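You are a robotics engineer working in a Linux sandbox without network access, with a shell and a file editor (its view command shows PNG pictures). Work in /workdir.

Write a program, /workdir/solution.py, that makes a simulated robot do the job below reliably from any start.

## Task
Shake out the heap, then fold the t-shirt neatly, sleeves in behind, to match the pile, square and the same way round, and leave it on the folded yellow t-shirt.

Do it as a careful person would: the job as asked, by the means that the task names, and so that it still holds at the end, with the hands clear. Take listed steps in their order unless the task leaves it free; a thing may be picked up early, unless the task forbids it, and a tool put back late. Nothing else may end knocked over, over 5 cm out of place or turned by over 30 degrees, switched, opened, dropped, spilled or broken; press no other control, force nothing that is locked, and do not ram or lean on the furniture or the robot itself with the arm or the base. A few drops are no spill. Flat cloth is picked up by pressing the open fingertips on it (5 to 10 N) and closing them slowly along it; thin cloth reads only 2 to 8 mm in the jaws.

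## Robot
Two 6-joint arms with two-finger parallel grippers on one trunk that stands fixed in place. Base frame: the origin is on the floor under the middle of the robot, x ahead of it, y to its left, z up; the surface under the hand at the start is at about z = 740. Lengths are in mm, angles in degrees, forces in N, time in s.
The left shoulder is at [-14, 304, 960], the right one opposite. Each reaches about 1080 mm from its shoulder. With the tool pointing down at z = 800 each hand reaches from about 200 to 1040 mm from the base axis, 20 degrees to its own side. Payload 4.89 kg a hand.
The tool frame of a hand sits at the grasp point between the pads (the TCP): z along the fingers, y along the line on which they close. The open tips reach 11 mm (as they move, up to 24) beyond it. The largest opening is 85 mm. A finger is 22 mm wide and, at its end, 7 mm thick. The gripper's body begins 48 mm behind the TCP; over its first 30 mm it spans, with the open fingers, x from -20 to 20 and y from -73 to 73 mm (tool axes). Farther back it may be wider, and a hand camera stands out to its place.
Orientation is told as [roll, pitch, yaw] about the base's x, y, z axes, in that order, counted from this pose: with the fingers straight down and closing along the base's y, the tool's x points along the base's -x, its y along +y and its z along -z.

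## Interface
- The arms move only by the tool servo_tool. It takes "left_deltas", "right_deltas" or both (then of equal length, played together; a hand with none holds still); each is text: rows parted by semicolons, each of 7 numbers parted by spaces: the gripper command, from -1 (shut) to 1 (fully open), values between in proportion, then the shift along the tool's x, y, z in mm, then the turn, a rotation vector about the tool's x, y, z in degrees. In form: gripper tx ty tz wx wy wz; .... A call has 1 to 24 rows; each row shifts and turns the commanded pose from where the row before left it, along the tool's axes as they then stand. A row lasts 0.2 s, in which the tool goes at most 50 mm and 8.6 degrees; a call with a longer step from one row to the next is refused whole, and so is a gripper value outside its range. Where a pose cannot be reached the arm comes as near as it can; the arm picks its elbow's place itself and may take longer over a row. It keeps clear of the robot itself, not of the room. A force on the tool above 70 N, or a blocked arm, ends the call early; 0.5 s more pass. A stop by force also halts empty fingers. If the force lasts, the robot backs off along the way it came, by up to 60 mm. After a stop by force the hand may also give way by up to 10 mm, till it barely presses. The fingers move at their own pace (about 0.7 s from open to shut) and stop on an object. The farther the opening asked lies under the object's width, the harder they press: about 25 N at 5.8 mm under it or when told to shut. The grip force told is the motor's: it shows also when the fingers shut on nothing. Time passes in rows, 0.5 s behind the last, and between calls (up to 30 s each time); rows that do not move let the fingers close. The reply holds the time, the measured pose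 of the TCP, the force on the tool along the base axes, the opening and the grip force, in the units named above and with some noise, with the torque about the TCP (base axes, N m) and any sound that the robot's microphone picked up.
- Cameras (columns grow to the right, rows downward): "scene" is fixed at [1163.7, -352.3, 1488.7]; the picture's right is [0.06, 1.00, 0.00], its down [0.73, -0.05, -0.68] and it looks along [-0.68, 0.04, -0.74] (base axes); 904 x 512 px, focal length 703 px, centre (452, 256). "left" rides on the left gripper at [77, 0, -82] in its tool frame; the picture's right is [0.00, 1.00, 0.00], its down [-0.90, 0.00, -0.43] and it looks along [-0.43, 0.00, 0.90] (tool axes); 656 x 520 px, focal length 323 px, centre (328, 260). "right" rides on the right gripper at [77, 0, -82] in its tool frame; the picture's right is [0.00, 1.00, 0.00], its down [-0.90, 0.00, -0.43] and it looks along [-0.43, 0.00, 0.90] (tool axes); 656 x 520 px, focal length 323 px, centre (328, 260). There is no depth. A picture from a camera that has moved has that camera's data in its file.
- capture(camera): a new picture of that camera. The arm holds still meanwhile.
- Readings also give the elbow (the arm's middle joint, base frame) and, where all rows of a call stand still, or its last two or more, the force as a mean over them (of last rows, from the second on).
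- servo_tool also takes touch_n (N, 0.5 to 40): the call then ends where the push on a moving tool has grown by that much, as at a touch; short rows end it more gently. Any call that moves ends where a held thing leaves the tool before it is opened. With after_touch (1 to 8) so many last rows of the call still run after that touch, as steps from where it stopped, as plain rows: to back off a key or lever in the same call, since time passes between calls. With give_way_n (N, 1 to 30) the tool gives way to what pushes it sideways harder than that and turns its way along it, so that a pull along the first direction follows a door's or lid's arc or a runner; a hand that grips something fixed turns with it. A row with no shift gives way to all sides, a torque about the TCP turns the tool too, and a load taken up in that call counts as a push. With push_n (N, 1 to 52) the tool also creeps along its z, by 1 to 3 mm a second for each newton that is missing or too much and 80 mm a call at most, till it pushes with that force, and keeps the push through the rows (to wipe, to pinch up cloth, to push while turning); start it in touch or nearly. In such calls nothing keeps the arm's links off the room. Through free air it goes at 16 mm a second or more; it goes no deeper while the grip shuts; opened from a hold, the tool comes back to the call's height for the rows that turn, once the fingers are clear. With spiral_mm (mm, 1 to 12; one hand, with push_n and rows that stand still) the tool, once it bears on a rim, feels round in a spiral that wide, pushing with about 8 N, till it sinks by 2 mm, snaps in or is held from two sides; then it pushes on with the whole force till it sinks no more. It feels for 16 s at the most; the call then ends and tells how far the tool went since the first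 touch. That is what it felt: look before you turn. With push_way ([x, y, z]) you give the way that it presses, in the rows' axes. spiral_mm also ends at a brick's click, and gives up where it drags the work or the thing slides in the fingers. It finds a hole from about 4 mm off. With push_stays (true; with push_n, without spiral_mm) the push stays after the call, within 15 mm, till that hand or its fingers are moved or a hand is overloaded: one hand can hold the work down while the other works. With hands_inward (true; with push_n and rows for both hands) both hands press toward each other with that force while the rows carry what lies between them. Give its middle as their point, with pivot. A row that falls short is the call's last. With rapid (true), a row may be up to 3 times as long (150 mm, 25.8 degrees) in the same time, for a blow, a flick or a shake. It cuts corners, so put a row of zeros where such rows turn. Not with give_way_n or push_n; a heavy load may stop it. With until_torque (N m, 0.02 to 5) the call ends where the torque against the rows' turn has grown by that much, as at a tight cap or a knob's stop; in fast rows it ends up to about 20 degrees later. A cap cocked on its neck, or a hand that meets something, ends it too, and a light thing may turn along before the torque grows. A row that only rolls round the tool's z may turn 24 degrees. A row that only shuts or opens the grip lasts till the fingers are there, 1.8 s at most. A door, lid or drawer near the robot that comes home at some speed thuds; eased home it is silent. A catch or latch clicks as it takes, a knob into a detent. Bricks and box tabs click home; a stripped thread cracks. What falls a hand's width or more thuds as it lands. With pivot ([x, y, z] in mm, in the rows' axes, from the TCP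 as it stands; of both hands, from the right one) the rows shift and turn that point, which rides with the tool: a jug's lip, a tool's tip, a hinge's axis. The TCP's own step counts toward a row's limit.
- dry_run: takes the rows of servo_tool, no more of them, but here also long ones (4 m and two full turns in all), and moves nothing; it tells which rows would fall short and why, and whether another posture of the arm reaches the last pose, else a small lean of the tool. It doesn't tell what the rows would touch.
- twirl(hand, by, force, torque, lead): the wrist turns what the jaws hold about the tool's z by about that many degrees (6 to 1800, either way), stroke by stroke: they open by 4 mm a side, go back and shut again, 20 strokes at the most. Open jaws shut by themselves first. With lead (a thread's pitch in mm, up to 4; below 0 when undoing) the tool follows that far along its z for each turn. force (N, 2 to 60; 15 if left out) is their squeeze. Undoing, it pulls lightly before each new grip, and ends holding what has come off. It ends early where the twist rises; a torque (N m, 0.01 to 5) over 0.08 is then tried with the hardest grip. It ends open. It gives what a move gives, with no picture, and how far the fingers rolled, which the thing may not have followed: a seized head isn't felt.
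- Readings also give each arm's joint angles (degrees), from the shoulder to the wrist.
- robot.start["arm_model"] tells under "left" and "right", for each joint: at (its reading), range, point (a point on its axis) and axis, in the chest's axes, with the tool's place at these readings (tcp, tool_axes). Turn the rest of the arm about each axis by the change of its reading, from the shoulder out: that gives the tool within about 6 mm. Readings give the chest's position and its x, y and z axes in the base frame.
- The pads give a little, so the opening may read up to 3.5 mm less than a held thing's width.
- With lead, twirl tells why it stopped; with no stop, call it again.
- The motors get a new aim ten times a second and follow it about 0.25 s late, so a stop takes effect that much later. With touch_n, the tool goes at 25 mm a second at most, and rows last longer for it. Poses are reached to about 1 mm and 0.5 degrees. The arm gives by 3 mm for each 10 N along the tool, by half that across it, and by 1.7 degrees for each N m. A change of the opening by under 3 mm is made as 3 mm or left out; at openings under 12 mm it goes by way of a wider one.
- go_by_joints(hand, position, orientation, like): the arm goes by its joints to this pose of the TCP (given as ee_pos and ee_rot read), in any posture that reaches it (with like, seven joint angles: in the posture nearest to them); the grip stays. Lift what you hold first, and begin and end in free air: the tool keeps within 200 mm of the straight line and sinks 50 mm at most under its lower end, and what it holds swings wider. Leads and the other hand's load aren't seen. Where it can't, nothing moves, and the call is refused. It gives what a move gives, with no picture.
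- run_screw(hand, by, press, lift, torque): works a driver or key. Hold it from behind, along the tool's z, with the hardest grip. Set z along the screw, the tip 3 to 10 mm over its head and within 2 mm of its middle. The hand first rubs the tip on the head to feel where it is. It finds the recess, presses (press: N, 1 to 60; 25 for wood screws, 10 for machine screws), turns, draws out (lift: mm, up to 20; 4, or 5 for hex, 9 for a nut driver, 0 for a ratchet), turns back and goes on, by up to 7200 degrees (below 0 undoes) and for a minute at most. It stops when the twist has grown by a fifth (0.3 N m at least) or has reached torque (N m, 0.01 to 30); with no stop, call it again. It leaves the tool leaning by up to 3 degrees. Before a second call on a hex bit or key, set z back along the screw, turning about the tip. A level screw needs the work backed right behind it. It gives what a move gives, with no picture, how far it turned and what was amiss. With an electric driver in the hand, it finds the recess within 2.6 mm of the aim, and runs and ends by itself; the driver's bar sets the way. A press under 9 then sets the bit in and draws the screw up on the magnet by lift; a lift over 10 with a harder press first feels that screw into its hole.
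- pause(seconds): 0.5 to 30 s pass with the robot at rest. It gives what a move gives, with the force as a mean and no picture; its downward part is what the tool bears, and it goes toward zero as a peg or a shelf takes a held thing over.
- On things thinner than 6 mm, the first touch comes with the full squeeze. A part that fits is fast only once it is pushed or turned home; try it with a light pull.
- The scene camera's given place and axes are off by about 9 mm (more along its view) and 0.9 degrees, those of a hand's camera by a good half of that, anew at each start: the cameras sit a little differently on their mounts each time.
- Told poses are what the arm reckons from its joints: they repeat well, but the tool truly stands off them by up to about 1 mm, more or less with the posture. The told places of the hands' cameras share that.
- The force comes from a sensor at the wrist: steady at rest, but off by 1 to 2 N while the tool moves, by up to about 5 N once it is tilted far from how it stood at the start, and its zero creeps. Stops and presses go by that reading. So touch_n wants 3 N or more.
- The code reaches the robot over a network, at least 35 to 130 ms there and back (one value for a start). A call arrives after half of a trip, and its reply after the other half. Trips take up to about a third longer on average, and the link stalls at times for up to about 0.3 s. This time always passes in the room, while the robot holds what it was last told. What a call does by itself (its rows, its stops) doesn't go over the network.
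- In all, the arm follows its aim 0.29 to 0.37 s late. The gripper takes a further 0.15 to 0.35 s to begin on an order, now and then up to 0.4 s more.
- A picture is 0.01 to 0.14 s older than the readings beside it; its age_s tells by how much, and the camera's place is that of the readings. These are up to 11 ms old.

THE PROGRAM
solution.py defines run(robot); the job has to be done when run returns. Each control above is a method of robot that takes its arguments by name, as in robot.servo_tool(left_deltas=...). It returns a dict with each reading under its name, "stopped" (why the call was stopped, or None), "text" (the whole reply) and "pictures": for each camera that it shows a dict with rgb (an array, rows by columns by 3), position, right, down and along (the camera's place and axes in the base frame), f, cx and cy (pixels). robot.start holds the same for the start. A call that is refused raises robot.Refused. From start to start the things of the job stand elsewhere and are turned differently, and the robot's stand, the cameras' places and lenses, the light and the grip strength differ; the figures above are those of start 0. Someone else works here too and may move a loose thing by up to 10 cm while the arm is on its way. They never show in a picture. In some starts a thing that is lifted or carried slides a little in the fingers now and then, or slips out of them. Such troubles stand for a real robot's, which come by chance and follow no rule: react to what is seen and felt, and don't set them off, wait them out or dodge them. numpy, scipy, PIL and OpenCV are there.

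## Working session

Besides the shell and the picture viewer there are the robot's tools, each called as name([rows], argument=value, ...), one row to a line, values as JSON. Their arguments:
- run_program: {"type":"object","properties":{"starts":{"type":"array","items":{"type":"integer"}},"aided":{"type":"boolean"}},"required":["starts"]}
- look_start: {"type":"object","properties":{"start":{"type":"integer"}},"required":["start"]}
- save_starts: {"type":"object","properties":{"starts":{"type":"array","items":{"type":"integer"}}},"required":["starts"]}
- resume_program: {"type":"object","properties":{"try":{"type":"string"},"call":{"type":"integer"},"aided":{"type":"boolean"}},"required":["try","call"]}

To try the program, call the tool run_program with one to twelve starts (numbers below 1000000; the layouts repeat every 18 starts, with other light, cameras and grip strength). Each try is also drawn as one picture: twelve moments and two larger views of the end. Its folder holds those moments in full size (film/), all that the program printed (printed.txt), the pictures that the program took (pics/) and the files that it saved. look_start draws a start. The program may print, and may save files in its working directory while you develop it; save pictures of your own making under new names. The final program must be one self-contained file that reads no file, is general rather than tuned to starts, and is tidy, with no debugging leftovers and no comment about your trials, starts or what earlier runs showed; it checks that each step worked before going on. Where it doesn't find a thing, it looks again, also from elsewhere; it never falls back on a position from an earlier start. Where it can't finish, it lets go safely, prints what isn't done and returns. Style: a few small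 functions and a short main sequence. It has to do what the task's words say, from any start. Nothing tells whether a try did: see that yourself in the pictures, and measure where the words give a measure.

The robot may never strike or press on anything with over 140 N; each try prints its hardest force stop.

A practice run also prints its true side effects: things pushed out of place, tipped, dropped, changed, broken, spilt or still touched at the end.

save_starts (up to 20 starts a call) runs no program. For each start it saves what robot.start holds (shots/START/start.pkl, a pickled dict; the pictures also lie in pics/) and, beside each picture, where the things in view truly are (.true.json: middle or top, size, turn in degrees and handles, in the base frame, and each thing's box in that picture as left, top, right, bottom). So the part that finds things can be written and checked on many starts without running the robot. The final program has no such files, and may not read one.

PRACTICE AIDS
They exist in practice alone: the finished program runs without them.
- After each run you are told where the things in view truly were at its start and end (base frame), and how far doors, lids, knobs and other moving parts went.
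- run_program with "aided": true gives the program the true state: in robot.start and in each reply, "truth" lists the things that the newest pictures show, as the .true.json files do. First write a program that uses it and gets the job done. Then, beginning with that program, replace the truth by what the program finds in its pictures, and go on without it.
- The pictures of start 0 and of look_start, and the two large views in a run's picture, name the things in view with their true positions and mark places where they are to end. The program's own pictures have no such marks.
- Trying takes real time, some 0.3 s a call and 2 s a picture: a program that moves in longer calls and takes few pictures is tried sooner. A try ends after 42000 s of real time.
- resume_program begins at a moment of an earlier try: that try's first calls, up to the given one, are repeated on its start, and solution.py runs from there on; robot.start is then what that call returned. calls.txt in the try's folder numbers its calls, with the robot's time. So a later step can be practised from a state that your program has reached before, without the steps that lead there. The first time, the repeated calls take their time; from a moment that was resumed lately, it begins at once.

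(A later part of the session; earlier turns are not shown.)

```bash
cd /workdir/runs && for i in 0 1 2 3 4; do echo "=== $i"; grep -E "SHIRT|MISSED|TROUBLE|kite|taut|STOP|DRY|config" 014_start$i/log.txt | cut -c1-170; done
```

```text
=== 0
SHIRT A28 hem0.0 side0.0/0.0 sh0.6 neck1.0 slv[120. 116.]   
   #10 servo_tool rows 5 took 1.6 STOP stopped in row 5 (right hand): the force on the tool changed by as much as was asked; the commanded pose now lies on the row's line
SHIRT A48 hem0.0 side0.0/0.0 sh0.6 neck1.0 slv[136. 248.]   
kite 385.7045501416855
   #19 servo_tool rows 5 took 1.6 STOP stopped in row 5 (right hand): the force on the tool changed by as much as was asked; the commanded pose now lies on the row's line
SHIRT A64 hem0.1 side0.0/0.0 sh0.0 neck0.0 slv[ -0. 154.]   
kite 476.64242362592944
   #29 servo_tool rows 5 took 1.6 STOP stopped in row 5 (left hand): the force on the tool changed by as much as was asked; the commanded pose now lies on the row's line,
   #30 servo_tool rows 5 took 1.6 STOP stopped in row 5 (right hand): the force on the tool changed by as much as was asked; the commanded pose now lies on the row's line
   #33 servo_tool rows 11 took 4.2 STOP stopped in row 11 (right hand): the force on the tool changed by as much as was asked; the commanded pose now lies on the row's li
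taut 529       #33 t=68.6 wall=1216 | l [ 21.  39. 429.] F[ 2.9 -0.1 -0.7] w4.5 | r [ 508. -187.  430.] F[-1.9  0.9  0. ] w4.5
SHIRT A85 hem0.0 side0.0/0.0 sh1.0 neck1.0 slv[249. 192.] UP  
   #43 servo_tool rows 5 took 1.7 STOP stopped in row 5 (left hand): the force on the tool changed by as much as was asked; the commanded pose now lies on the row's line,
   #44 servo_tool rows 4 took 1.5 STOP stopped in row 4 (right hand): the force on the tool changed by as much as was asked; the commanded pose now lies on the row's line
   #47 servo_tool rows 17 took 3.4 STOP stopped in row 9 (right hand): the force on the tool changed by as much as was asked; the commanded pose now lies on the row's lin
taut 463       #47 t=96.7 wall=1819 | l [ 22.  39. 428.] F[ 2.8 -0.1 -0.5] w4.5 | r [ 450. -159.  429.] F[-1.6  1.1 -0.2] w3.5
TROUBLE a pose was out of reach
SHIRT A37 hem0.0 side0.0/0.0 sh0.0 neck0.0 slv[165.  -0.] UP  
   #56 servo_tool rows 5 took 1.6 STOP stopped in row 5 (right hand): the force on the tool changed by as much as was asked; the commanded pose now lies on the row's line
SHIRT A51 hem0.0 side0.0/0.0 sh0.4 neck0.7 slv[229. 222.]   
kite 457.93012567421243
   #66 servo_tool rows 5 took 1.7 STOP stopped in row 5 (left hand): the force on the tool changed by as much as was asked; the commanded pose now lies on the row's line,
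   #67 servo_tool rows 5 took 1.6 STOP stopped in row 5 (right hand): the force on the tool changed by as much as was asked; the commanded pose now lies on the row's line
   #70 servo_tool rows 14 took 3.4 STOP stopped in row 9 (right hand): the force on the tool changed by as much as was asked; the commanded pose now lies on the row's lin
taut 486       #70 t=147.2 wall=2905 | l [ 22.  39. 429.] F[ 3.   0.3 -0.6] w3.8 | r [ 469. -170.  430.] F[-1.3  0.8 -0.4] w4.5
SHIRT A111 hem0.7 side0.8/0.9 sh0.0 neck0.0 slv[234. 253.] UP HEM 
   #80 servo_tool rows 5 took 1.6 STOP stopped in row 5 (left hand): the force on the tool changed by as much as was asked; the commanded pose now lies on the row's line,
   #81 servo_tool rows 5 took 1.6 STOP stopped in row 5 (right hand): the force on the tool changed by as much as was asked; the commanded pose now lies on the row's line
   #84 servo_tool rows 7 took 2.3 STOP stopped in row 6 (left hand): the force on the tool changed by as much as was asked; the commanded pose now lies on the row's line,
taut 292       #84 t=174.6 wall=3562 | l [ 56. -39. 460.] F[ 4.2  1.3 -0.3] w4.8 | r [353. -82. 460.] F[-1.8 -0.1 -0.5] w4.8
SHIRT A126 hem0.0 side0.7/0.8 sh0.9 neck0.0 slv[243. 217.]   
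   #94 servo_tool rows 5 took 1.7 STOP stopped in row 5 (left hand): the force on the tool changed by as much as was asked; the commanded pose now lies on the row's line,
   #95 servo_tool rows 5 took 1.6 STOP stopped in row 5 (right hand): the force on the tool changed by as much as was asked; the commanded pose now lies on the row's line
   #98 servo_tool rows 17 took 3.7 STOP stopped in row 10 (right hand): the force on the tool changed by as much as was asked; the commanded pose now lies on the row's li
taut 471       #98 t=200.7 wall=4033 | l [ 22.  40. 429.] F[ 2.8 -0.1 -0.6] w3.8 | r [ 456. -163.  428.] F[-2.   0.6 -1. ] w3.2
SHIRT A79 hem0.5 side0.0/0.0 sh0.0 neck0.0 slv[ 21. 244.]   
=== 1
SHIRT A28 hem0.0 side0.0/0.0 sh0.6 neck1.0 slv[118. 118.]   
   #10 servo_tool rows 5 took 1.7 STOP stopped in row 5 (right hand): the force on the tool changed by as much as was asked; the commanded pose now lies on the row's line
SHIRT A46 hem0.0 side0.0/0.0 sh0.7 neck0.9 slv[138. 219.]   
kite 364.51611761347397
   #19 servo_tool rows 5 took 1.7 STOP stopped in row 5 (right hand): the force on the tool changed by as much as was asked; the commanded pose now lies on the row's line
SHIRT A56 hem0.0 side0.0/0.0 sh1.0 neck0.9 slv[205. 236.]   
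kite 441.1711685955917
   #29 servo_tool rows 5 took 1.7 STOP stopped in row 5 (left hand): the force on the tool changed by as much as was asked; the commanded pose now lies on the row's line,
   #30 servo_tool rows 5 took 1.8 STOP stopped in row 5 (right hand): the force on the tool changed by as much as was asked; the commanded pose now lies on the row's line
   #33 servo_tool rows 16 took 4.7 STOP stopped in row 13 (right hand): the force on the tool changed by as much as was asked; the commanded pose now lies on the row's li
taut 500       #33 t=67.3 wall=1242 | l [ 23.  39. 430.] F[2.5 0.  0. ] w6.8 | r [ 484. -175.  429.] F[-2.6  0.9  0. ] w2.3
SHIRT A43 hem0.0 side0.0/0.0 sh0.0 neck0.0 slv[161.   4.]   
   #43 servo_tool rows 5 took 1.7 STOP stopped in row 5 (left hand): the force on the tool changed by as much as was asked; the commanded pose now lies on the row's line,
   #44 servo_tool rows 5 took 1.6 STOP stopped in row 5 (right hand): the force on the tool changed by as much as was asked; the commanded pose now lies on the row's line
   #47 servo_tool rows 24 took 1.6 STOP stopped in row 3 (right hand): the force on the tool changed by as much as was asked; the commanded pose now lies on the row's lin
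taut 122       #47 t=97.3 wall=1939 | l [ 21.  41. 428.] F[ 1.6 -1.1 -0.6] w2.7 | r [139. -14. 428.] F[-2.4  0.7 -0.5] w5.3
SHIRT A62 hem0.0 side0.0/0.0 sh1.0 neck0.1 slv[222. 181.] UP  
   #57 servo_tool rows 5 took 1.1 STOP stopped in row 3 (left hand): the force on the tool changed by as much as was asked; the commanded pose now lies on the row's line,
   #58 servo_tool rows 5 took 1.7 STOP stopped in row 5 (right hand): the force on the tool changed by as much as was asked; the commanded pose now lies on the row's line
MISSED
SHIRT A60 hem0.0 side0.0/0.0 sh1.0 neck0.0 slv[224. 162.] UP  
   #66 servo_tool rows 5 took 1.5 STOP stopped in row 5 (left hand): the force on the tool changed by as much as was asked; the commanded pose now lies on the row's line,
   #67 servo_tool rows 5 took 1.7 STOP stopped in row 5 (right hand): the force on the tool changed by as much as was asked; the commanded pose now lies on the row's line
   #70 servo_tool rows 24 took 3.7 STOP stopped in row 10 (left hand): the force on the tool changed by as much as was asked; the commanded pose now lies on the row's lin
taut 413       #70 t=141.0 wall=3107 | l [ 23.  38. 428.] F[ 2.5 -1.5 -0.9] w4.6 | r [ 405. -138.  428.] F[-3.3  0.7 -0.1] w5.7
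TROUBLE a pose was out of reach
SHIRT A41 hem0.0 side0.0/0.0 sh0.4 neck0.9 slv[148. 277.] UP  
   #79 servo_tool rows 5 took 1.7 STOP stopped in row 5 (right hand): the force on the tool changed by as much as was asked; the commanded pose now lies on the row's line
SHIRT A55 hem0.0 side0.0/0.0 sh0.7 neck1.0 slv[227. 245.]   
kite 476.79765100092516
   #89 servo_tool rows 5 took 1.7 STOP stopped in row 5 (left hand): the force on the tool changed by as much as was asked; the commanded pose now lies on the row's line,
   #90 servo_tool rows 5 took 1.8 STOP stopped in row 5 (right hand): the force on the tool changed by as much as was asked; the commanded pose now lies on the row's line
taut 537       #93 t=188.8 wall=3994 | l [ 20.  40. 431.] F[ 1.  -0.6 -0.5] w5.7 | r [ 514. -190.  430.] F[-1.9  0.5  0.6] w1.1
SHIRT A105 hem0.0 side0.0/0.1 sh0.7 neck0.7 slv[244. 243.]   
=== 2
SHIRT A27 hem0.0 side0.0/0.0 sh0.5 neck1.0 slv[124. 107.]   
   #10 servo_tool rows 5 took 1.6 STOP stopped in row 5 (right hand): the force on the tool changed by as much as was asked; the commanded pose now lies on the row's line
SHIRT A43 hem0.0 side0.0/0.0 sh0.6 neck0.9 slv[231. 139.]   
kite 386.5953957304717
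   #19 servo_tool rows 5 took 1.6 STOP stopped in row 5 (right hand): the force on the tool changed by as much as was asked; the commanded pose now lies on the row's line
SHIRT A48 hem0.0 side0.0/0.0 sh0.0 neck0.0 slv[ 39. 159.]   
kite 381.7905184783928
   #29 servo_tool rows 5 took 1.4 STOP stopped in row 4 (left hand): the force on the tool changed by as much as was asked; the commanded pose now lies on the row's line,
   #30 servo_tool rows 5 took 1.7 STOP stopped in row 5 (right hand): the force on the tool changed by as much as was asked; the commanded pose now lies on the row's line
   #33 servo_tool rows 23 took 3.5 STOP stopped in row 9 (right hand): the force on the tool changed by as much as was asked; the commanded pose now lies on the row's lin
taut 412       #33 t=68.8 wall=1363 | l [ 20.  40. 429.] F[ 1.8 -0.8 -0.8] w8.0 | r [ 401. -138.  428.] F[-1.4  0.3 -0.5] w3.6
TROUBLE a pose was out of reach
SHIRT A37 hem0.0 side0.0/0.0 sh0.4 neck1.0 slv[212. 228.]   
   #42 servo_tool rows 5 took 1.7 STOP stopped in row 5 (right hand): the force on the tool changed by as much as was asked; the commanded pose now lies on the row's line
SHIRT A50 hem0.0 side0.0/0.0 sh1.0 neck1.0 slv[251. 211.]   
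kite 467.7135875725656
   #52 servo_tool rows 5 took 1.7 STOP stopped in row 5 (left hand): the force on the tool changed by as much as was asked; the commanded pose now lies on the row's line,
   #53 servo_tool rows 5 took 1.6 STOP stopped in row 5 (right hand): the force on the tool changed by as much as was asked; the commanded pose now lies on the row's line
   #56 servo_tool rows 12 took 3.1 STOP stopped in row 8 (right hand): the force on the tool changed by as much as was asked; the commanded pose now lies on the row's lin
taut 491       #56 t=124.7 wall=2749 | l [ 22.  39. 428.] F[ 2.1 -0.1 -0.9] w4.0 | r [ 474. -170.  428.] F[-1.2  0.5 -0.5] w3.2
SHIRT A82 hem0.0 side0.0/0.0 sh0.0 neck0.1 slv[246. 193.]   
   #66 servo_tool rows 5 took 1.8 STOP stopped in row 5 (left hand): the force on the tool changed by as much as was asked; the commanded pose now lies on the row's line,
   #67 servo_tool rows 5 took 1.7 STOP stopped in row 5 (right hand): the force on the tool changed by as much as was asked; the commanded pose now lies on the row's line
   #70 servo_tool rows 16 took 3.1 STOP stopped in row 8 (right hand): the force on the tool changed by as much as was asked; the commanded pose now lies on the row's lin
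taut 463       #70 t=157.2 wall=3508 | l [ 22.  40. 428.] F[ 2.5 -1.  -1.1] w5.1 | r [ 448. -160.  429.] F[-1.7  0.6 -0.4] w3.6
TROUBLE a pose was out of reach
SHIRT A38 hem0.0 side0.0/0.0 sh0.7 neck0.9 slv[158. 278.]   
   #79 servo_tool rows 4 took 1.6 STOP stopped in row 4 (right hand): the force on the tool changed by as much as was asked; the commanded pose now lies on the row's line
SHIRT A55 hem0.0 side0.0/0.0 sh0.0 neck0.0 slv[171.  43.]   
kite 452.831094338717
   #89 servo_tool rows 4 took 1.5 STOP stopped in row 4 (left hand): the force on the tool changed by as much as was asked; the commanded pose now lies on the row's line,
   #90 servo_tool rows 5 took 1.7 STOP stopped in row 5 (right hand): the force on the tool changed by as much as was asked; the commanded pose now lies on the row's line
   #93 servo_tool rows 14 took 3.9 STOP stopped in row 10 (right hand): the force on the tool changed by as much as was asked; the commanded pose now lies on the row's li
taut 495       #93 t=201.8 wall=4358 | l [ 22.  40. 429.] F[ 3.  -1.2 -0.8] w4.0 | r [ 477. -174.  428.] F[-1.2  0.6 -0.4] w3.6
SHIRT A98 hem0.0 side0.0/0.0 sh1.0 neck1.0 slv[244. 197.] UP  
=== 3
SHIRT A28 hem0.0 side0.0/0.0 sh0.6 neck1.0 slv[121. 114.]   
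   #10 servo_tool rows 5 took 1.6 STOP stopped in row 5 (right hand): the force on the tool changed by as much as was asked; the commanded pose now lies on the row's line
SHIRT A47 hem0.0 side0.0/0.0 sh0.8 neck0.9 slv[134. 228.]   
kite 379.3573513193069
   #19 servo_tool rows 5 took 1.7 STOP stopped in row 5 (right hand): the force on the tool changed by as much as was asked; the commanded pose now lies on the row's line
SHIRT A48 hem0.0 side0.0/0.0 sh0.8 neck0.9 slv[198. 269.]   
kite 466.42469917447556
   #29 servo_tool rows 5 took 1.8 STOP stopped in row 5 (left hand): the force on the tool changed by as much as was asked; the commanded pose now lies on the row's line,
   #30 servo_tool rows 5 took 1.7 STOP stopped in row 5 (right hand): the force on the tool changed by as much as was asked; the commanded pose now lies on the row's line
   #33 servo_tool rows 12 took 4.0 STOP stopped in row 11 (right hand): the force on the tool changed by as much as was asked; the commanded pose now lies on the row's li
taut 516       #33 t=62.8 wall=1147 | l [ 21.  39. 429.] F[ 1.8 -1.   0.3] w3.5 | r [ 496. -181.  428.] F[-2.4  1.3 -0.9] w3.5
SHIRT A89 hem0.0 side0.0/0.0 sh1.0 neck1.0 slv[243. 185.] UP  
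   #43 servo_tool rows 5 took 1.7 STOP stopped in row 5 (left hand): the force on the tool changed by as much as was asked; the commanded pose now lies on the row's line,
   #44 servo_tool rows 5 took 1.7 STOP stopped in row 5 (right hand): the force on the tool changed by as much as was asked; the commanded pose now lies on the row's line
   #47 servo_tool rows 17 took 2.8 STOP stopped in row 7 (right hand): the force on the tool changed by as much as was asked; the commanded pose now lies on the row's lin
taut 443       #47 t=87.4 wall=1653 | l [ 22.  38. 427.] F[ 2.7 -1.4  0.7] w5.1 | r [ 431. -152.  428.] F[-2.9  1.3 -0.6] w2.7
TROUBLE a pose was out of reach
SHIRT A45 hem0.0 side0.0/0.0 sh0.5 neck0.9 slv[236. 178.] UP  
   #56 servo_tool rows 5 took 1.7 STOP stopped in row 5 (right hand): the force on the tool changed by as much as was asked; the commanded pose now lies on the row's line
SHIRT A54 hem0.0 side0.0/0.0 sh0.9 neck1.0 slv[204. 190.] UP  
kite 398.0452235613436
   #65 servo_tool rows 5 took 1.6 STOP stopped in row 5 (right hand): the force on the tool changed by as much as was asked; the commanded pose now lies on the row's line
SHIRT A57 hem0.0 side0.0/0.0 sh0.4 neck1.0 slv[101. 363.]   
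kite 458.5193561890272
   #75 servo_tool rows 5 took 1.7 STOP stopped in row 5 (left hand): the force on the tool changed by as much as was asked; the commanded pose now lies on the row's line,
   #76 servo_tool rows 5 took 1.8 STOP stopped in row 5 (right hand): the force on the tool changed by as much as was asked; the commanded pose now lies on the row's line
   #79 servo_tool rows 13 took 4.8 STOP stopped in row 13 (right hand): the force on the tool changed by as much as was asked; the commanded pose now lies on the row's li
taut 527       #79 t=158.8 wall=3292 | l [ 21.  40. 428.] F[ 2.4 -1.3  0.5] w3.5 | r [ 506. -187.  431.] F[-2.8  1.2 -0.8] w5.1
SHIRT A94 hem0.0 side0.0/0.0 sh1.0 neck1.0 slv[248. 214.]   
   #89 servo_tool rows 5 took 1.8 STOP stopped in row 5 (left hand): the force on the tool changed by as much as was asked; the commanded pose now lies on the row's line,
   #90 servo_tool rows 5 took 1.7 STOP stopped in row 5 (right hand): the force on the tool changed by as much as was asked; the commanded pose now lies on the row's line
   #93 servo_tool rows 13 took 3.8 STOP stopped in row 11 (right hand): the force on the tool changed by as much as was asked; the commanded pose now lies on the row's li
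taut 507       #93 t=187.2 wall=3791 | l [ 22.  40. 430.] F[ 2.5 -1.3  0.5] w3.1 | r [ 489. -179.  430.] F[-2.8  1.9 -1. ] w3.1
SHIRT A105 hem0.9 side1.0/0.9 sh0.0 neck0.0 slv[236. 245.] UP HEM 
   #103 servo_tool rows 5 took 1.8 STOP stopped in row 5 (left hand): the force on the tool changed by as much as was asked; the commanded pose now lies on the row's line
   #104 servo_tool rows 5 took 1.6 STOP stopped in row 5 (right hand): the force on the tool changed by as much as was asked; the commanded pose now lies on the row's lin
   #107 servo_tool rows 6 took 2.4 STOP stopped in row 6 (right hand): the force on the tool changed by as much as was asked; the commanded pose now lies on the row's lin
taut 294       #107 t=217.0 wall=4329 | l [ 56. -41. 459.] F[ 3.3 -0.1  1.3] w3.5 | r [356. -83. 459.] F[-2.8  0.4  0.1] w6.2
SHIRT A122 hem0.0 side0.0/0.3 sh1.0 neck0.0 slv[208. 234.]   
=== 4
SHIRT A28 hem0.0 side0.0/0.0 sh0.5 neck0.9 slv[119. 116.]   
   #10 servo_tool rows 5 took 1.6 STOP stopped in row 5 (right hand): the force on the tool changed by as much as was asked; the commanded pose now lies on the row's line
SHIRT A46 hem0.0 side0.0/0.0 sh0.8 neck0.7 slv[166. 212.] UP  
kite 379.38898244414
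   #19 servo_tool rows 5 took 1.6 STOP stopped in row 5 (right hand): the force on the tool changed by as much as was asked; the commanded pose now lies on the row's line
SHIRT A60 hem0.0 side0.0/0.0 sh0.9 neck0.0 slv[195. 232.]   
kite 400.8989897717379
   #29 servo_tool rows 5 took 1.6 STOP stopped in row 5 (left hand): the force on the tool changed by as much as was asked; the commanded pose now lies on the row's line,
   #30 servo_tool rows 5 took 1.6 STOP stopped in row 5 (right hand): the force on the tool changed by as much as was asked; the commanded pose now lies on the row's line
   #33 servo_tool rows 21 took 6.3 STOP stopped in row 18 (left hand): the force on the tool changed by as much as was asked; the commanded pose now lies on the row's lin
taut 501       #33 t=66.3 wall=1266 | l [ 22.  38. 428.] F[ 0.6 -0.3  0.2] w4.3 | r [ 484. -176.  428.] F[-2.3  1.5 -0.5] w4.3
SHIRT A46 hem0.0 side0.0/0.0 sh0.0 neck0.0 slv[160.   6.]   
   #43 servo_tool rows 5 took 1.7 STOP stopped in row 5 (left hand): the force on the tool changed by as much as was asked; the commanded pose now lies on the row's line,
   #44 servo_tool rows 5 took 1.6 STOP stopped in row 5 (right hand): the force on the tool changed by as much as was asked; the commanded pose now lies on the row's line
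   #47 servo_tool rows 24 took 1.7 STOP stopped in row 3 (right hand): the force on the tool changed by as much as was asked; the commanded pose now lies on the row's lin
taut 126       #47 t=91.5 wall=1836 | l [ 24.  40. 428.] F[1.3 0.1 1. ] w2.9 | r [145. -17. 428.] F[-2.5  0.1 -0.8] w4.8
SHIRT A62 hem0.0 side0.0/0.0 sh0.0 neck0.0 slv[ 83. 165.]   
   #57 servo_tool rows 6 took 1.3 STOP stopped in row 3 (left hand): the force on the tool changed by as much as was asked; the commanded pose now lies on the row's line,
   #58 servo_tool rows 5 took 1.6 STOP stopped in row 5 (right hand): the force on the tool changed by as much as was asked; the commanded pose now lies on the row's line
MISSED
SHIRT A63 hem0.0 side0.0/0.0 sh0.0 neck0.0 slv[ 85. 162.]   
   #65 servo_tool rows 5 took 1.3 STOP stopped in row 4 (right hand): the force on the tool changed by as much as was asked; the commanded pose now lies on the row's line
   #74 servo_tool rows 5 took 1.7 STOP stopped in row 5 (left hand): the force on the tool changed by as much as was asked; the commanded pose now lies on the row's line,
   #75 servo_tool rows 5 took 1.6 STOP stopped in row 5 (right hand): the force on the tool changed by as much as was asked; the commanded pose now lies on the row's line
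   #78 servo_tool rows 24 took 6.2 STOP stopped in row 18 (right hand): the force on the tool changed by as much as was asked; the commanded pose now lies on the row's li
taut 449       #78 t=156.5 wall=3297 | l [ 20.  39. 430.] F[-0.1 -0.2 -0.2] w5.2 | r [ 434. -153.  428.] F[-1.3  0.9 -1.4] w4.8
TROUBLE a pose was out of reach
SHIRT A41 hem0.0 side0.0/0.0 sh0.0 neck0.0 slv[ -0. 194.]   
   #87 servo_tool rows 5 took 1.5 STOP stopped in row 5 (right hand): the force on the tool changed by as much as was asked; the commanded pose now lies on the row's line
SHIRT A48 hem0.0 side0.0/0.0 sh0.9 neck0.9 slv[168. 249.]   
kite 439.38593514130605
   #97 servo_tool rows 5 took 1.9 STOP stopped in row 5 (left hand): the force on the tool changed by as much as was asked; the commanded pose now lies on the row's line,
   #98 servo_tool rows 5 took 1.6 STOP stopped in row 5 (right hand): the force on the tool changed by as much as was asked; the commanded pose now lies on the row's line
   #101 servo_tool rows 16 took 5.6 STOP stopped in row 16 (right hand): the force on the tool changed by as much as was asked; the commanded pose now lies on the row's l
taut 527       #101 t=209.9 wall=4358 | l [ 21.  40. 430.] F[ 0.9 -0.1 -0.1] w2.9 | r [ 505. -187.  430.] F[-2.2  2.1 -0.7] w3.6
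SHIRT A85 hem0.0 side0.0/0.0 sh1.0 neck0.9 slv[231. 244.]   
```

```bash
cd /workdir && cat dev/mk.py dev/seq.py dev/fit.py; ls runs/014_start0 runs/014_start6
```

```text
#!/usr/bin/env python3
# montage of map pictures: out cols scale files  (crop to work area)
import sys, cv2, numpy as np
out,cols,sc=sys.argv[1],int(sys.argv[2]),float(sys.argv[3]); ims=[]
for f in sys.argv[4:]:
    im=cv2.imread(f)[35:400,205:535]; im=cv2.resize(im,None,fx=sc,fy=sc,interpolation=cv2.INTER_AREA if sc<1 else cv2.INTER_CUBIC)
    lab=f.split('/'); lab=lab[-2].replace('_start',':')+' '+lab[-1][1:-4]
    cv2.putText(im,lab,(3,12),0,.4,(0,0,0),3); cv2.putText(im,lab,(3,12),0,.4,(255,255,255),1); ims.append(im)
rows=[np.hstack(ims[i:i+cols]) for i in range(0,len(ims),cols)]; W=max(r.shape[1] for r in rows)
cv2.imwrite(out,np.vstack([np.pad(r,((0,0),(0,W-r.shape[1]),(0,0))) for r in rows]))
#!/usr/bin/env python3
# seq.py out cols scale half pkl... : ortho crops centred on the shirt (or on the pile for 'done')
__name__='x'; exec(open('/workdir/dev/big.py').read())
ims=[]; s=float(sys.argv[3]); H=float(sys.argv[4])
for f in sys.argv[5:]:
    v,d=load(f); o,ax=d['frame']; z=4
    T={t['name']:t for t in d['truth'] or []}
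    if 'done' in f or 'pile' in f:
        z=62; c=((np.array(T['yellow pile']['top'])-o)@ax)[:2] if 'yellow pile' in T else np.array([220,390.]); h=min(H,180); sc=s*H/h
    else:
        cl,_=cloth_map(v); P=MAP_POINTS[blobs(cl&(MAP_POINTS[...,1]<270)&(MAP_POINTS[...,0]<700),3000)[0]]; c=(P.min(0)+P.max(0))/2; h=H; sc=s
    im=ortho(v,sc,(c[0]-h,c[0]+h),(c[1]-h,c[1]+h),z,False); px=lambda p:(np.stack([c[1]+h-p[...,1],c[0]+h-p[...,0]],-1)*sc).round().astype(np.int32)
    for l in d.get('lines',[]): cv2.polylines(im,[px(np.array(l))],False,(255,0,0),1)
    for m in d.get('marks',[]): cv2.circle(im,tuple(map(int,px(np.array(m)))),3,(0,0,255),1)
    ims.append(label(im[:int(2*H*s),:int(2*H*s)].copy(),f))
cv2.imwrite(sys.argv[1],tile(ims,int(sys.argv[2])))
#!/usr/bin/env python3
# fit.py out cols scale pkl...
__name__='x'; exec(open('/workdir/dev/big.py').read()); exec(open('/workdir/dev/shirt.py').read())
import time
ims=[]; s=float(sys.argv[3])
for f in sys.argv[4:]:
    v,d=load(f); cloth,pr=cloth_map(v); m=blobs(cloth&(MAP_POINTS[...,1]<270)&(MAP_POINTS[...,0]<700),3000)[0]
    t=time.process_time(); S=Shirt(m,pr); t=time.process_time()-t
    im=ortho(v,s,xr=(-30,660),grid=False); px=lambda p:(np.stack([260-p[...,1],660-p[...,0]],-1)*s).round().astype(np.int32)
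    gap,par=S.misfit(S.pose)
    for p,g,q in zip(px(S.place(CUT_POINTS)),gap,par): cv2.circle(im,tuple(map(int,p)),1,(0,160,0) if q and abs(g)<11 else (0,0,255),-1)
    txt='h%.1f s%.1f sh%.1f n%.1f A%.0f %s'%(S.shows('hem',16),S.shows('side',16),S.shows('shoulder'),S.shows('neck'),m.sum()*4/1000,'U'*S.front_up+'H'*S.shows_hem()+'F'*S.lies_flat())
    cv2.putText(im,txt,(3,26),0,.38,(0,0,0),3); cv2.putText(im,txt,(3,26),0,.38,(255,255,255),1); ims.append(label(im,f))
print('cpu',t); cv2.imwrite(sys.argv[1],tile(ims,int(sys.argv[2])))
runs/014_start0:
calls.txt
film
film.png
k002_01_survey.pkl
k002_01_survey.png
k004_02_pile.pkl
k004_02_pile.png
k005_03_pile.pkl
k005_03_pile.png
k007_04_look.pkl
k007_04_look.png
k030_05_look.pkl
k030_05_look.png
k049_06_look.pkl
k049_06_look.png
k049_07_take.pkl
k049_07_take.png
k081_08_look.pkl
k081_08_look.png
k081_09_take.pkl
k081_09_take.png
k110_10_look.pkl
k110_10_look.png
k129_11_look.pkl
k129_11_look.png
k129_12_take.pkl
k129_12_take.png
k158_13_look.pkl
k158_13_look.png
k158_14_take.pkl
k158_14_take.png
k185_15_look.pkl
k185_15_look.png
k185_16_take.pkl
k185_16_take.png
k212_17_look.pkl
k212_17_look.png
log.txt
pics
printed.txt
solution.py

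runs/014_start6:
calls.txt
film
film.png
k002_01_survey.pkl
k002_01_survey.png
k003_02_pile.pkl
k003_02_pile.png
k005_03_pile.pkl
k005_03_pile.png
k006_04_look.pkl
k006_04_look.png
k026_05_look.pkl
k026_05_look.png
k043_06_look.pkl
k043_06_look.png
k043_07_take.pkl
k043_07_take.png
k073_08_look.pkl
k073_08_look.png
k073_09_take.pkl
k073_09_take.png
k105_10_look.pkl
k105_10_look.png
k105_11_take.pkl
k105_11_take.png
k130_12_look.pkl
k130_12_look.png
k133_13_sleeve.pkl
k133_13_sleeve.png
k146_14_hem.pkl
k146_14_hem.png
k161_15_sleeve.pkl
k161_15_sleeve.png
k174_16_hem.pkl
k174_16_hem.png
k185_17_slide.pkl
k185_17_slide.png
k202_18_slide.pkl
k202_18_slide.png
k202_19_strip.pkl
k202_19_strip.png
k212_20_drawn.pkl
k212_20_drawn.png
k221_21_packet.pkl
k221_21_packet.png
k245_22_done.pkl
k245_22_done.png
log.txt
pics
printed.txt
solution.py
```

```bash
cd /workdir/runs && for i in 0 1 2 3 4 5 6 7; do echo "=== $i"; grep -E "^   #" 014_start$i/log.txt | grep -v "changed by as much" | cut -c1-330; done; for i in 5 6 7; do echo "=== $i"; grep -E "lane|SHIRT|MISSED|TROUBLE|kite|config|fold |draw |packet" 014_start$i/log.txt | cut -c1-120; done
```

```text
=== 0
   #11 servo_tool rows 1 took 5.6   
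   #31 servo_tool rows 1 took 5.7   
   #45 servo_tool rows 1 took 3.0   
   #49 servo_tool rows 9 took 1.9   left hand out of reach, approached as far as the arm can: row 6 (row 6: the arm would meet the other arm; short by 24.0 mm and 3.0 degrees)
   #68 servo_tool rows 1 took 5.7   
   #82 servo_tool rows 1 took 5.6   
   #96 servo_tool rows 1 took 2.9   
=== 1
   #20 servo_tool rows 1 took 2.9   
   #31 servo_tool rows 1 took 5.7   
   #45 servo_tool rows 1 took 5.7   
   #68 servo_tool rows 1 took 5.7   
   #72 servo_tool rows 9 took 2.1   left hand out of reach, approached as far as the arm can: row 7 (row 7: the arm would meet the other arm; short by 15.0 mm and 2.0 degrees)
   #91 servo_tool rows 1 took 5.7   
=== 2
   #11 servo_tool rows 1 took 5.7   
   #20 servo_tool rows 1 took 3.7   
   #35 servo_tool rows 9 took 3.0   left hand out of reach, approached as far as the arm can: row 7 (row 7: the arm would meet the other arm; short by 15.0 mm and 2.0 degrees)
   #43 servo_tool rows 1 took 5.7   
   #54 servo_tool rows 1 took 5.8   
   #68 servo_tool rows 1 took 5.7   
   #72 servo_tool rows 9 took 1.7   left hand out of reach, approached as far as the arm can: row 5 (row 5: the arm would meet the other arm; short by 3.0 mm and 0.0 degrees)
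=== 3
   #11 servo_tool rows 1 took 2.7   
   #31 servo_tool rows 1 took 5.7   
   #49 servo_tool rows 9 took 1.9   left hand out of reach, approached as far as the arm can: row 6 (row 6: the arm would meet the other arm; short by 10.0 mm and 1.0 degrees)
   #57 servo_tool rows 1 took 5.7   
   #66 servo_tool rows 1 took 3.1   
   #77 servo_tool rows 1 took 5.7   
   #105 servo_tool rows 1 took 5.7   
=== 4
   #20 servo_tool rows 1 took 3.3   
   #31 servo_tool rows 1 took 5.7   
   #45 servo_tool rows 1 took 2.7   
   #51 servo_tool rows 1 took 2.7   
   #66 servo_tool rows 1 took 5.7   
   #76 servo_tool rows 1 took 5.7   
   #80 servo_tool rows 9 took 2.7   left hand out of reach, approached as far as the arm can: row 6 (row 6: the arm would meet the other arm; short by 18.0 mm and 2.0 degrees)
   #99 servo_tool rows 1 took 5.7   
=== 5
   #11 servo_tool rows 1 took 5.8   
   #26 servo_tool rows 9 took 1.9   left hand out of reach, approached as far as the arm can: row 6 (row 6: the arm would meet the other arm; short by 22.0 mm and 3.0 degrees)
   #54 servo_tool rows 1 took 5.8   
   #68 servo_tool rows 1 took 3.0   
   #77 servo_tool rows 1 took 5.8   
   #89 servo_tool rows 1 took 5.8   
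   #99 servo_tool rows 1 took 5.8   
   #154 servo_tool rows 1 took 5.8   
=== 6
   #31 servo_tool rows 1 took 5.7   
   #45 servo_tool rows 1 took 5.7   
   #106 servo_tool rows 1 took 5.7   
=== 7
   #20 servo_tool rows 1 took 5.7   
   #31 servo_tool rows 1 took 5.8   
   #45 servo_tool rows 1 took 5.7   
   #63 servo_tool rows 9 took 1.9   left hand out of reach, approached as far as the arm can: row 6 (row 6: the arm would meet the other arm; short by 14.0 mm and 2.0 degrees)
   #71 servo_tool rows 1 took 5.7   
   #82 servo_tool rows 1 took 2.7   
   #96 servo_tool rows 1 took 5.7   
=== 5
lane 5 {'order': ['sleeve', 'hem', 'any'], 'dv': 0, 'short': 8, 'tilt': 15, 'wipe': 30, 'rise': 110}
SHIRT A29 hem0.0 side0.0/0.0 sh0.6 neck1.0 slv[121. 118.]   
SHIRT A51 hem0.0 side0.0/0.0 sh0.9 neck0.9 slv[240. 185.]   
kite 425.20583250938597
TROUBLE a pose was out of reach
SHIRT A45 hem0.0 side0.0/0.0 sh0.0 neck0.0 slv[ -0. 161.]   
SHIRT A49 hem0.0 side0.0/0.0 sh0.4 neck1.0 slv[158.  70.]   
kite 416.50930361757827
SHIRT A55 hem0.0 side0.0/0.0 sh0.0 neck0.0 slv[159.  29.]   
kite 487.05646489909157
SHIRT A100 hem0.0 side0.0/0.0 sh1.0 neck0.9 slv[238. 219.] UP  
MISSED
SHIRT A100 hem0.0 side0.0/0.0 sh1.0 neck1.0 slv[242. 219.] UP  
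SHIRT A110 hem0.6 side0.7/0.8 sh0.0 neck0.0 slv[258. 249.]  HEM 
SHIRT A138 hem0.9 side0.7/0.9 sh0.6 neck0.9 slv[208. 234.]  HEM FLAT
config P
fold -1 sleeve [-209.  308.] excess 118
fold -1 hem [-138.   50.] excess 56
fold -1 any [-101.  139.] excess 13
fold 1 sleeve [236. 311.] excess 145
fold 1 hem [106.   9.] excess 25
fold 1 any [110.  71.] excess 26
draw 122.25950222618502 goals [array([ 91., -65.]), array([227.3, -61.2])]
=== 6
lane 6 {'order': ['sleeve', 'hem', 'any'], 'dv': 25, 'short': 8, 'tilt': 40, 'wipe': 0, 'rise': 140}
SHIRT A27 hem0.0 side0.0/0.0 sh0.5 neck1.0 slv[121. 112.]   
SHIRT A50 hem0.0 side0.0/0.0 sh0.9 neck0.9 slv[154. 216.]   
kite 380.5732518188844
SHIRT A61 hem0.0 side0.0/0.0 sh0.0 neck0.0 slv[158.  13.]   
kite 458.27939076506595
SHIRT A86 hem0.0 side0.0/0.0 sh1.0 neck1.0 slv[239. 201.]   
SHIRT A101 hem0.9 side0.9/0.8 sh0.0 neck0.0 slv[226. 226.]  HEM 
SHIRT A131 hem0.9 side0.9/1.0 sh1.0 neck1.0 slv[210. 194.]  HEM FLAT
config P
fold 1 sleeve [192. 305.] excess 101
fold 1 hem [152.  56.] excess 70
fold 1 any [ 97. 373.] excess 6
fold -1 sleeve [-208.  307.] excess 117
fold -1 hem [-146.   63.] excess 63
fold -1 any [-109.  361.] excess 18
draw 121.47428620411807 goals [array([ 76.8, -65.1]), array([242.6, -72.8])]
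packet 199.197127210819 211.6372773635938 side 1.0 front up True
=== 7
lane 7 {'order': ['hem', 'sleeve', 'any'], 'dv': 0, 'short': 8, 'tilt': 40, 'wipe': 30, 'rise': 140}
SHIRT A28 hem0.0 side0.0/0.0 sh0.6 neck1.0 slv[121. 114.]   
SHIRT A48 hem0.0 side0.0/0.0 sh0.8 neck0.9 slv[219. 152.]   
kite 372.46207860666834
SHIRT A51 hem0.0 side0.0/0.0 sh0.0 neck0.0 slv[166.   0.]   
kite 414.9216793564781
SHIRT A47 hem0.0 side0.0/0.0 sh0.4 neck1.0 slv[140.  87.]   
SHIRT A66 hem0.0 side0.0/0.0 sh0.9 neck0.9 slv[205. 187.] UP  
TROUBLE a pose was out of reach
SHIRT A29 hem0.0 side0.0/0.0 sh0.5 neck1.0 slv[266. 186.]   
SHIRT A45 hem0.0 side0.0/0.0 sh0.6 neck0.7 slv[232. 236.]   
kite 468.60644468466285
SHIRT A100 hem1.0 side0.9/0.8 sh0.0 neck0.0 slv[248. 238.]  HEM 
SHIRT A137 hem0.9 side0.9/1.0 sh1.0 neck1.0 slv[203. 223.]  HEM FLAT
config P
fold -1 hem [-153.   31.] excess 72
fold -1 sleeve [-185.  299.] excess 94
fold -1 any [-105.  157.] excess 16
fold 1 hem [150.  17.] excess 69
fold 1 sleeve [210. 285.] excess 119
fold 1 any [ 93. 102.] excess 8
draw 109.39830607762806 goals [array([ 74.1, -65.4]), array([208.4, -87.4])]
packet 198.22548768829853 209.12638086375605 side 1.0 front up True
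```

```bash
cd /workdir && python3 dev/seq.py dev/v.png 6 0.62 245 runs/014_start6/k1[3-9]*.pkl runs/014_start6/k2*.pkl && ls runs/014_start7/*.pkl runs/014_start5/*.pkl | tr '\n' ' ' | sed 's#runs/014_start##g'
```

```text
5/k002_01_survey.pkl 5/k004_02_pile.pkl 5/k006_03_pile.pkl 5/k009_04_look.pkl 5/k033_05_look.pkl 5/k033_06_take.pkl 5/k059_07_look.pkl 5/k078_08_look.pkl 5/k096_09_look.pkl 5/k096_10_take.pkl 5/k128_11_look.pkl 5/k128_12_take.pkl 5/k143_13_look.pkl 5/k143_14_take.pkl 5/k173_15_look.pkl 5/k173_16_take.pkl 5/k190_17_take.pkl 5/k221_18_look.pkl 5/k224_19_sleeve.pkl 5/k238_20_hem.pkl 5/k252_21_sleeve.pkl 5/k266_22_hem.pkl 5/k278_23_any.pkl 5/k290_24_slide.pkl 5/k309_25_slide.pkl 5/k309_26_strip.pkl 7/k002_01_survey.pkl 7/k004_02_pile.pkl 7/k007_03_pile.pkl 7/k008_04_look.pkl 7/k029_05_look.pkl 7/k052_06_look.pkl 7/k052_07_take.pkl 7/k084_08_look.pkl 7/k084_09_take.pkl 7/k113_10_look.pkl 7/k113_11_take.pkl 7/k144_12_look.pkl 7/k168_13_look.pkl 7/k168_14_take.pkl 7/k195_15_look.pkl 7/k195_16_take.pkl 7/k223_17_look.pkl 7/k225_18_hem.pkl 7/k238_19_sleeve.pkl 7/k252_20_hem.pkl 7/k266_21_sleeve.pkl 7/k281_22_slide.pkl 7/k295_23_slide.pkl 7/k295_24_strip.pkl 7/k306_25_drawn.pkl 7/k314_26_packet.pkl 7/k339_27_done.pkl 
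```

View /workdir/dev/v.png

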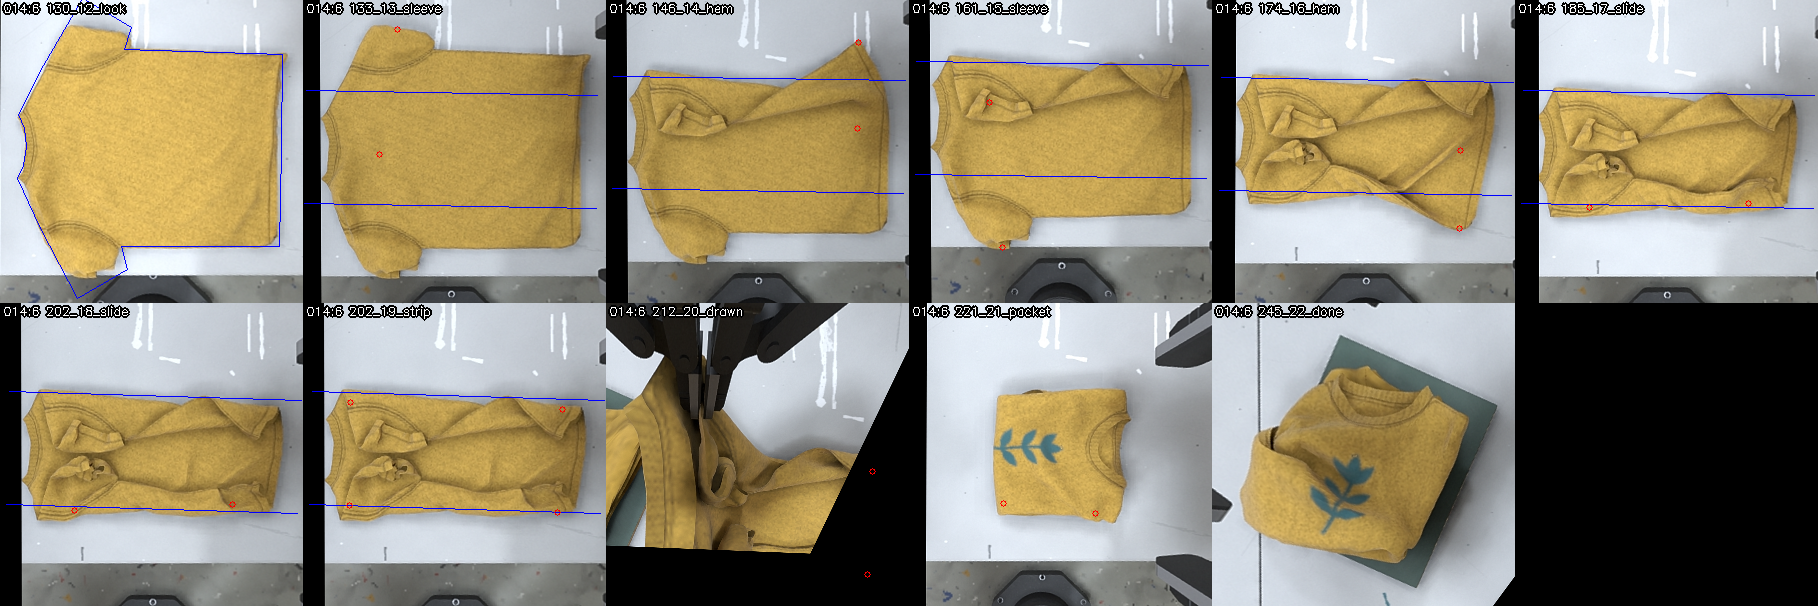

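```bash
cd /workdir && python3 dev/seq.py dev/v.png 6 0.62 245 runs/014_start7/k22[5]*.pkl runs/014_start7/k2[3-9]*{sleeve,hem,slide}.pkl runs/014_start7/k3*{packet,done}.pkl runs/014_start5/k22[4]*.pkl runs/014_start5/k2[3-9]*.pkl runs/014_start5/k309_26*.pkl; tail -12 runs/014_start5/log.txt | cut -c1-200; ls runs/014_start6/pics | tail -8
```

```text
  File "solution.py", line 896, in run
    put_on_pile(a, *fold(a, shirt), pile)
                    ~~~~^^^^^^^^^^
  File "solution.py", line 823, in fold
    return fold_in_half(a, flat, slide_nearer(a, flat, now, near))
  File "solution.py", line 802, in fold_in_half
    pinch(a, picks, 40)
    ~~~~~^^^^^^^^^^^^^^
  File "solution.py", line 535, in pinch
    raise Missed("the fingers closed on nothing")
<run_path>.Missed: the fingers closed on nothing

151_right.json
151_right.png
158_scene.json
158_scene.png
160_scene.json
160_scene.png
165_right.json
165_right.png
```

View /workdir/dev/v.png

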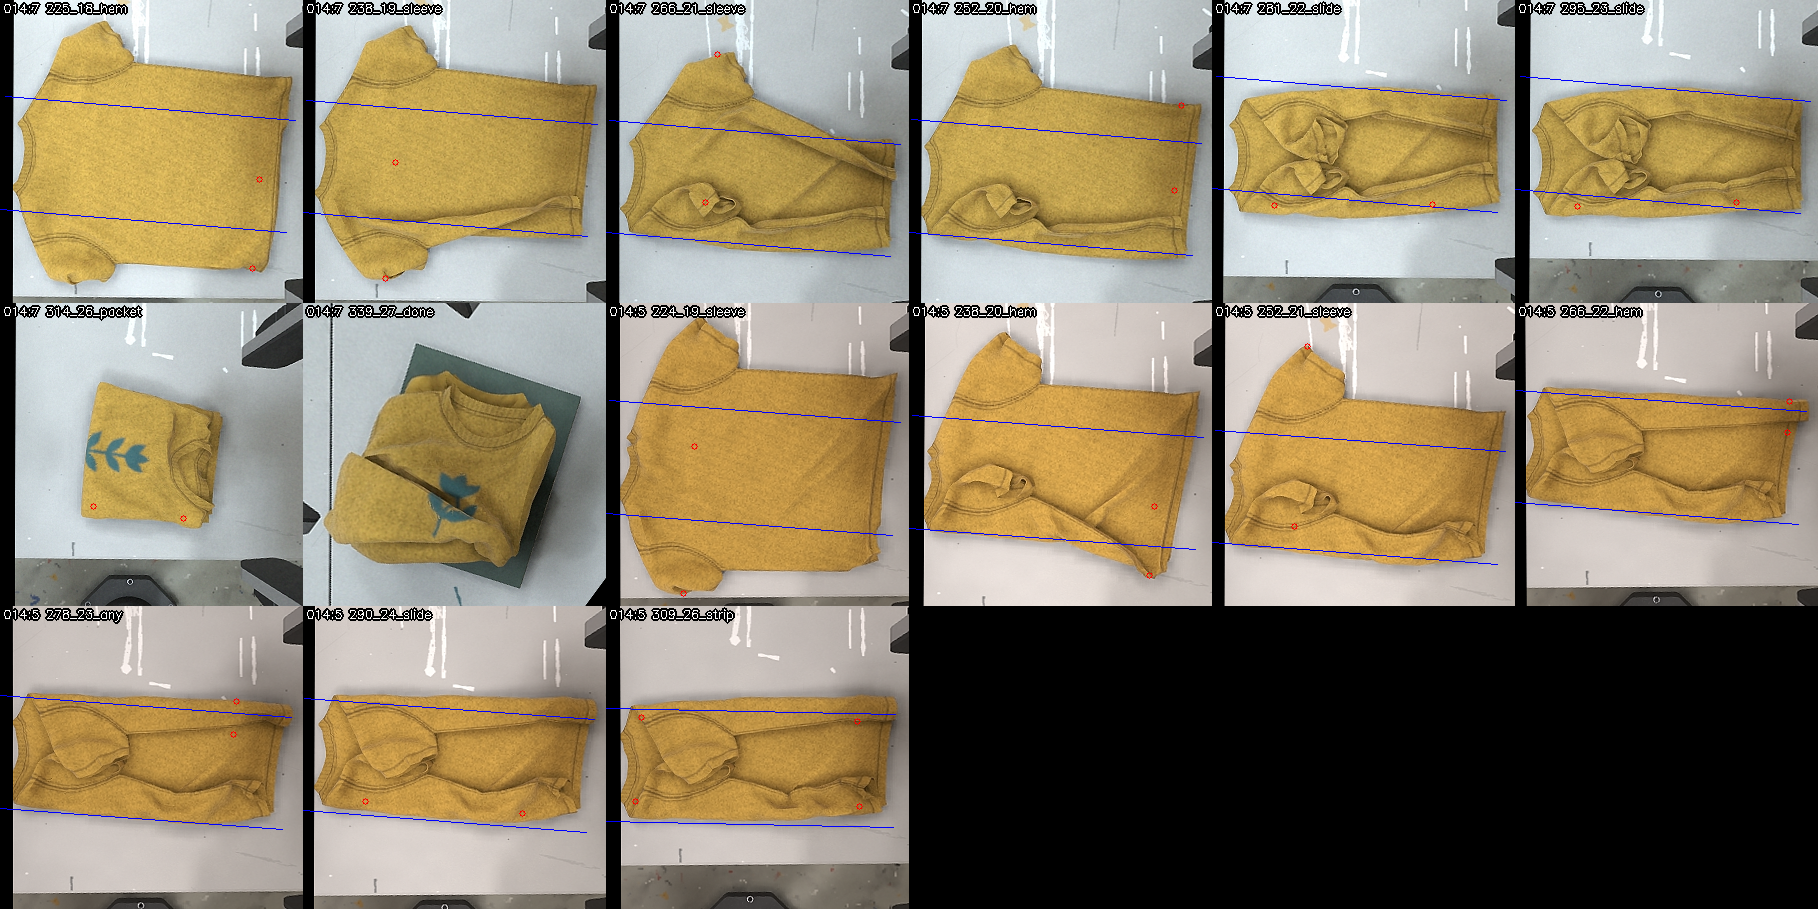

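```bash
cd /workdir && cat dev/m.py; ls runs/014_start7/pics | tail -8; python3 - <<'E'
import cv2,numpy as np,json,glob
ims=[]
for r in ('014_start6','014_start7'):
    fs=sorted(glob.glob(f'/workdir/runs/{r}/pics/*_scene.png'))[-2:]
    for f in fs:
        im=cv2.imread(f); ims.append(cv2.resize(im,None,fx=.8,fy=.8))
    f=sorted(glob.glob(f'/workdir/runs/{r}/pics/*_right.png'))[-1]; im=cv2.imread(f); h=ims[0].shape[0]; ims.append(cv2.resize(im,(int(656*h/520),h)))
cv2.imwrite('/workdir/dev/v.png',np.vstack([np.hstack(ims[:3]),np.hstack(ims[3:])]))
E
grep -E "^(packet|touch|pinched|hanging|above|put|done|      TRUE|halved|over|drawn)" runs/014_start6/log.txt | tail -17 | cut -c1-200
```

```text
#!/usr/bin/env python3
# usage: m.py out cols height files...
import sys, cv2, numpy as np, os
out,cols,h=sys.argv[1],int(sys.argv[2]),int(sys.argv[3]); ims=[]
for f in sys.argv[4:]:
    im=cv2.imread(f); im=cv2.resize(im,(int(im.shape[1]*h/im.shape[0]),h),interpolation=cv2.INTER_AREA)
    lab=f.split('/'); lab=(lab[1][:3]+' ' if lab[0]=='runs' else '')+lab[-1][:-4]
    cv2.putText(im,lab,(3,14),0,.5,(0,0,0),3); cv2.putText(im,lab,(3,14),0,.5,(255,255,255),1); ims.append(im)
rows=[np.hstack(ims[i:i+cols]) for i in range(0,len(ims),cols)]; W=max(r.shape[1] for r in rows)
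cv2.imwrite(out,np.vstack([np.pad(r,((0,0),(0,W-r.shape[1]),(0,0))) for r in rows]))
194_right.json
194_right.png
200_scene.json
200_scene.png
202_scene.json
202_scene.png
207_right.json
207_right.png
touch          #114 t=208.3 wall=3904 | l [ 75. 149.  28.] F[ 0.2 -0.1  1.4] w40.0 | r [250. 147.  26.] F[0.6 0.5 1.8] w40.5
pinched        #115 t=210.2 wall=3962 | l [ 75. 149.  29.] F[ 0.2 -0.8  3.1] w3.5 | r [250. 146.  26.] F[ 0.4 -0.5  5.8] w2.5
drawn          #117 t=212.7 wall=4027 | l [ 76. 214. 155.] F[ 0.6 -0.1  0.4] w3.5 | r [251. 210. 153.] F[ 1.3  0.4 -0.2] w2.5
      TRUE hem [[209.0, -54.0, 25.0], [134.0, -66.0, 17.0]] slv [[126.0, 161.0, 84.0], [213.0, 177.0, 95.0]] neck [178.0, 249.0, 140.0] open 0.44 top 158 
over           #118 t=216.3 wall=4128 | l [ 62. -58.  48.] F[0.8 0.1 1.2] w3.5 | r [243. -73.  49.] F[0.9 1.1 0.6] w2.5
halved         #122 t=221.0 wall=4220 | l [-128.  201.  260.] F[ 0.4 -0.3 -0.2] w85.2 | r [162. -41. 299.] F[ 0.1  0.2 -0.5] w84.8
      TRUE hem [[208.0, -58.0, 13.0], [138.0, -73.0, 11.0]] slv [[88.0, -61.0, 16.0], [211.0, -39.0, 9.0]] neck [175.0, -114.0, 1.0] open 0.27 top 44 
packet 199.197127210819 211.6372773635938 side 1.0 front up True
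touch          #125 t=226.6 wall=4333 | l [75. 70. 27.] F[0.1 0.2 2.3] w45.2 | r [ 70. -83.  30.] F[-0.3  0.7  3.8] w44.8
pinched        #126 t=228.2 wall=4383 | l [75. 70. 27.] F[-0.6 -1.1  2.3] w4.5 | r [ 70. -84.  30.] F[0.4 0.2 4.9] w3.2
hanging        #128 t=231.2 wall=4464 | l [126.  72. 281.] F[ 0.9  0.4 -0.3] w4.0 | r [125. -87. 280.] F[ 0.4  1.1 -0.3] w3.2
      TRUE hem [[183.0, 93.0, 1.0], [154.0, 66.0, 82.0]] slv [[126.0, -37.0, 162.0], [200.0, 45.0, 1.0]] neck [124.0, -96.0, 162.0] open 0.13 top 284 
above          #130 t=236.7 wall=4599 | l [173. 537. 280.] F[-0.1 -0.6  1.2] w4.0 | r [320. 463. 282.] F[-1.1  0.3  0.5] w3.2
      TRUE hem [[146.0, 456.0, 57.0], [201.0, 525.0, 89.0]] slv [[298.0, 489.0, 162.0], [245.0, 392.0, 58.0]] neck [350.0, 459.0, 174.0] open 0.16 top 289 
put            #131 t=240.1 wall=4668 | l [108. 362.  94.] F[ 0.5 -0.2  0.4] w4.0 | r [256. 303.  90.] F[0.2 1.3 0.7] w3.2
done           #135 t=245.5 wall=4711 | l [-129.  201.  260.] F[ 0.1  0.3 -0.2] w85.2 | r [192. 345. 300.] F[ 0.4  0.2 -0.5] w85.2
      TRUE hem [[143.0, 458.0, 50.0], [183.0, 525.0, 59.0]] slv [[275.0, 405.0, 50.0], [239.0, 397.0, 56.0]] neck [317.0, 383.0, 51.0] open 0.31 top 106 
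```

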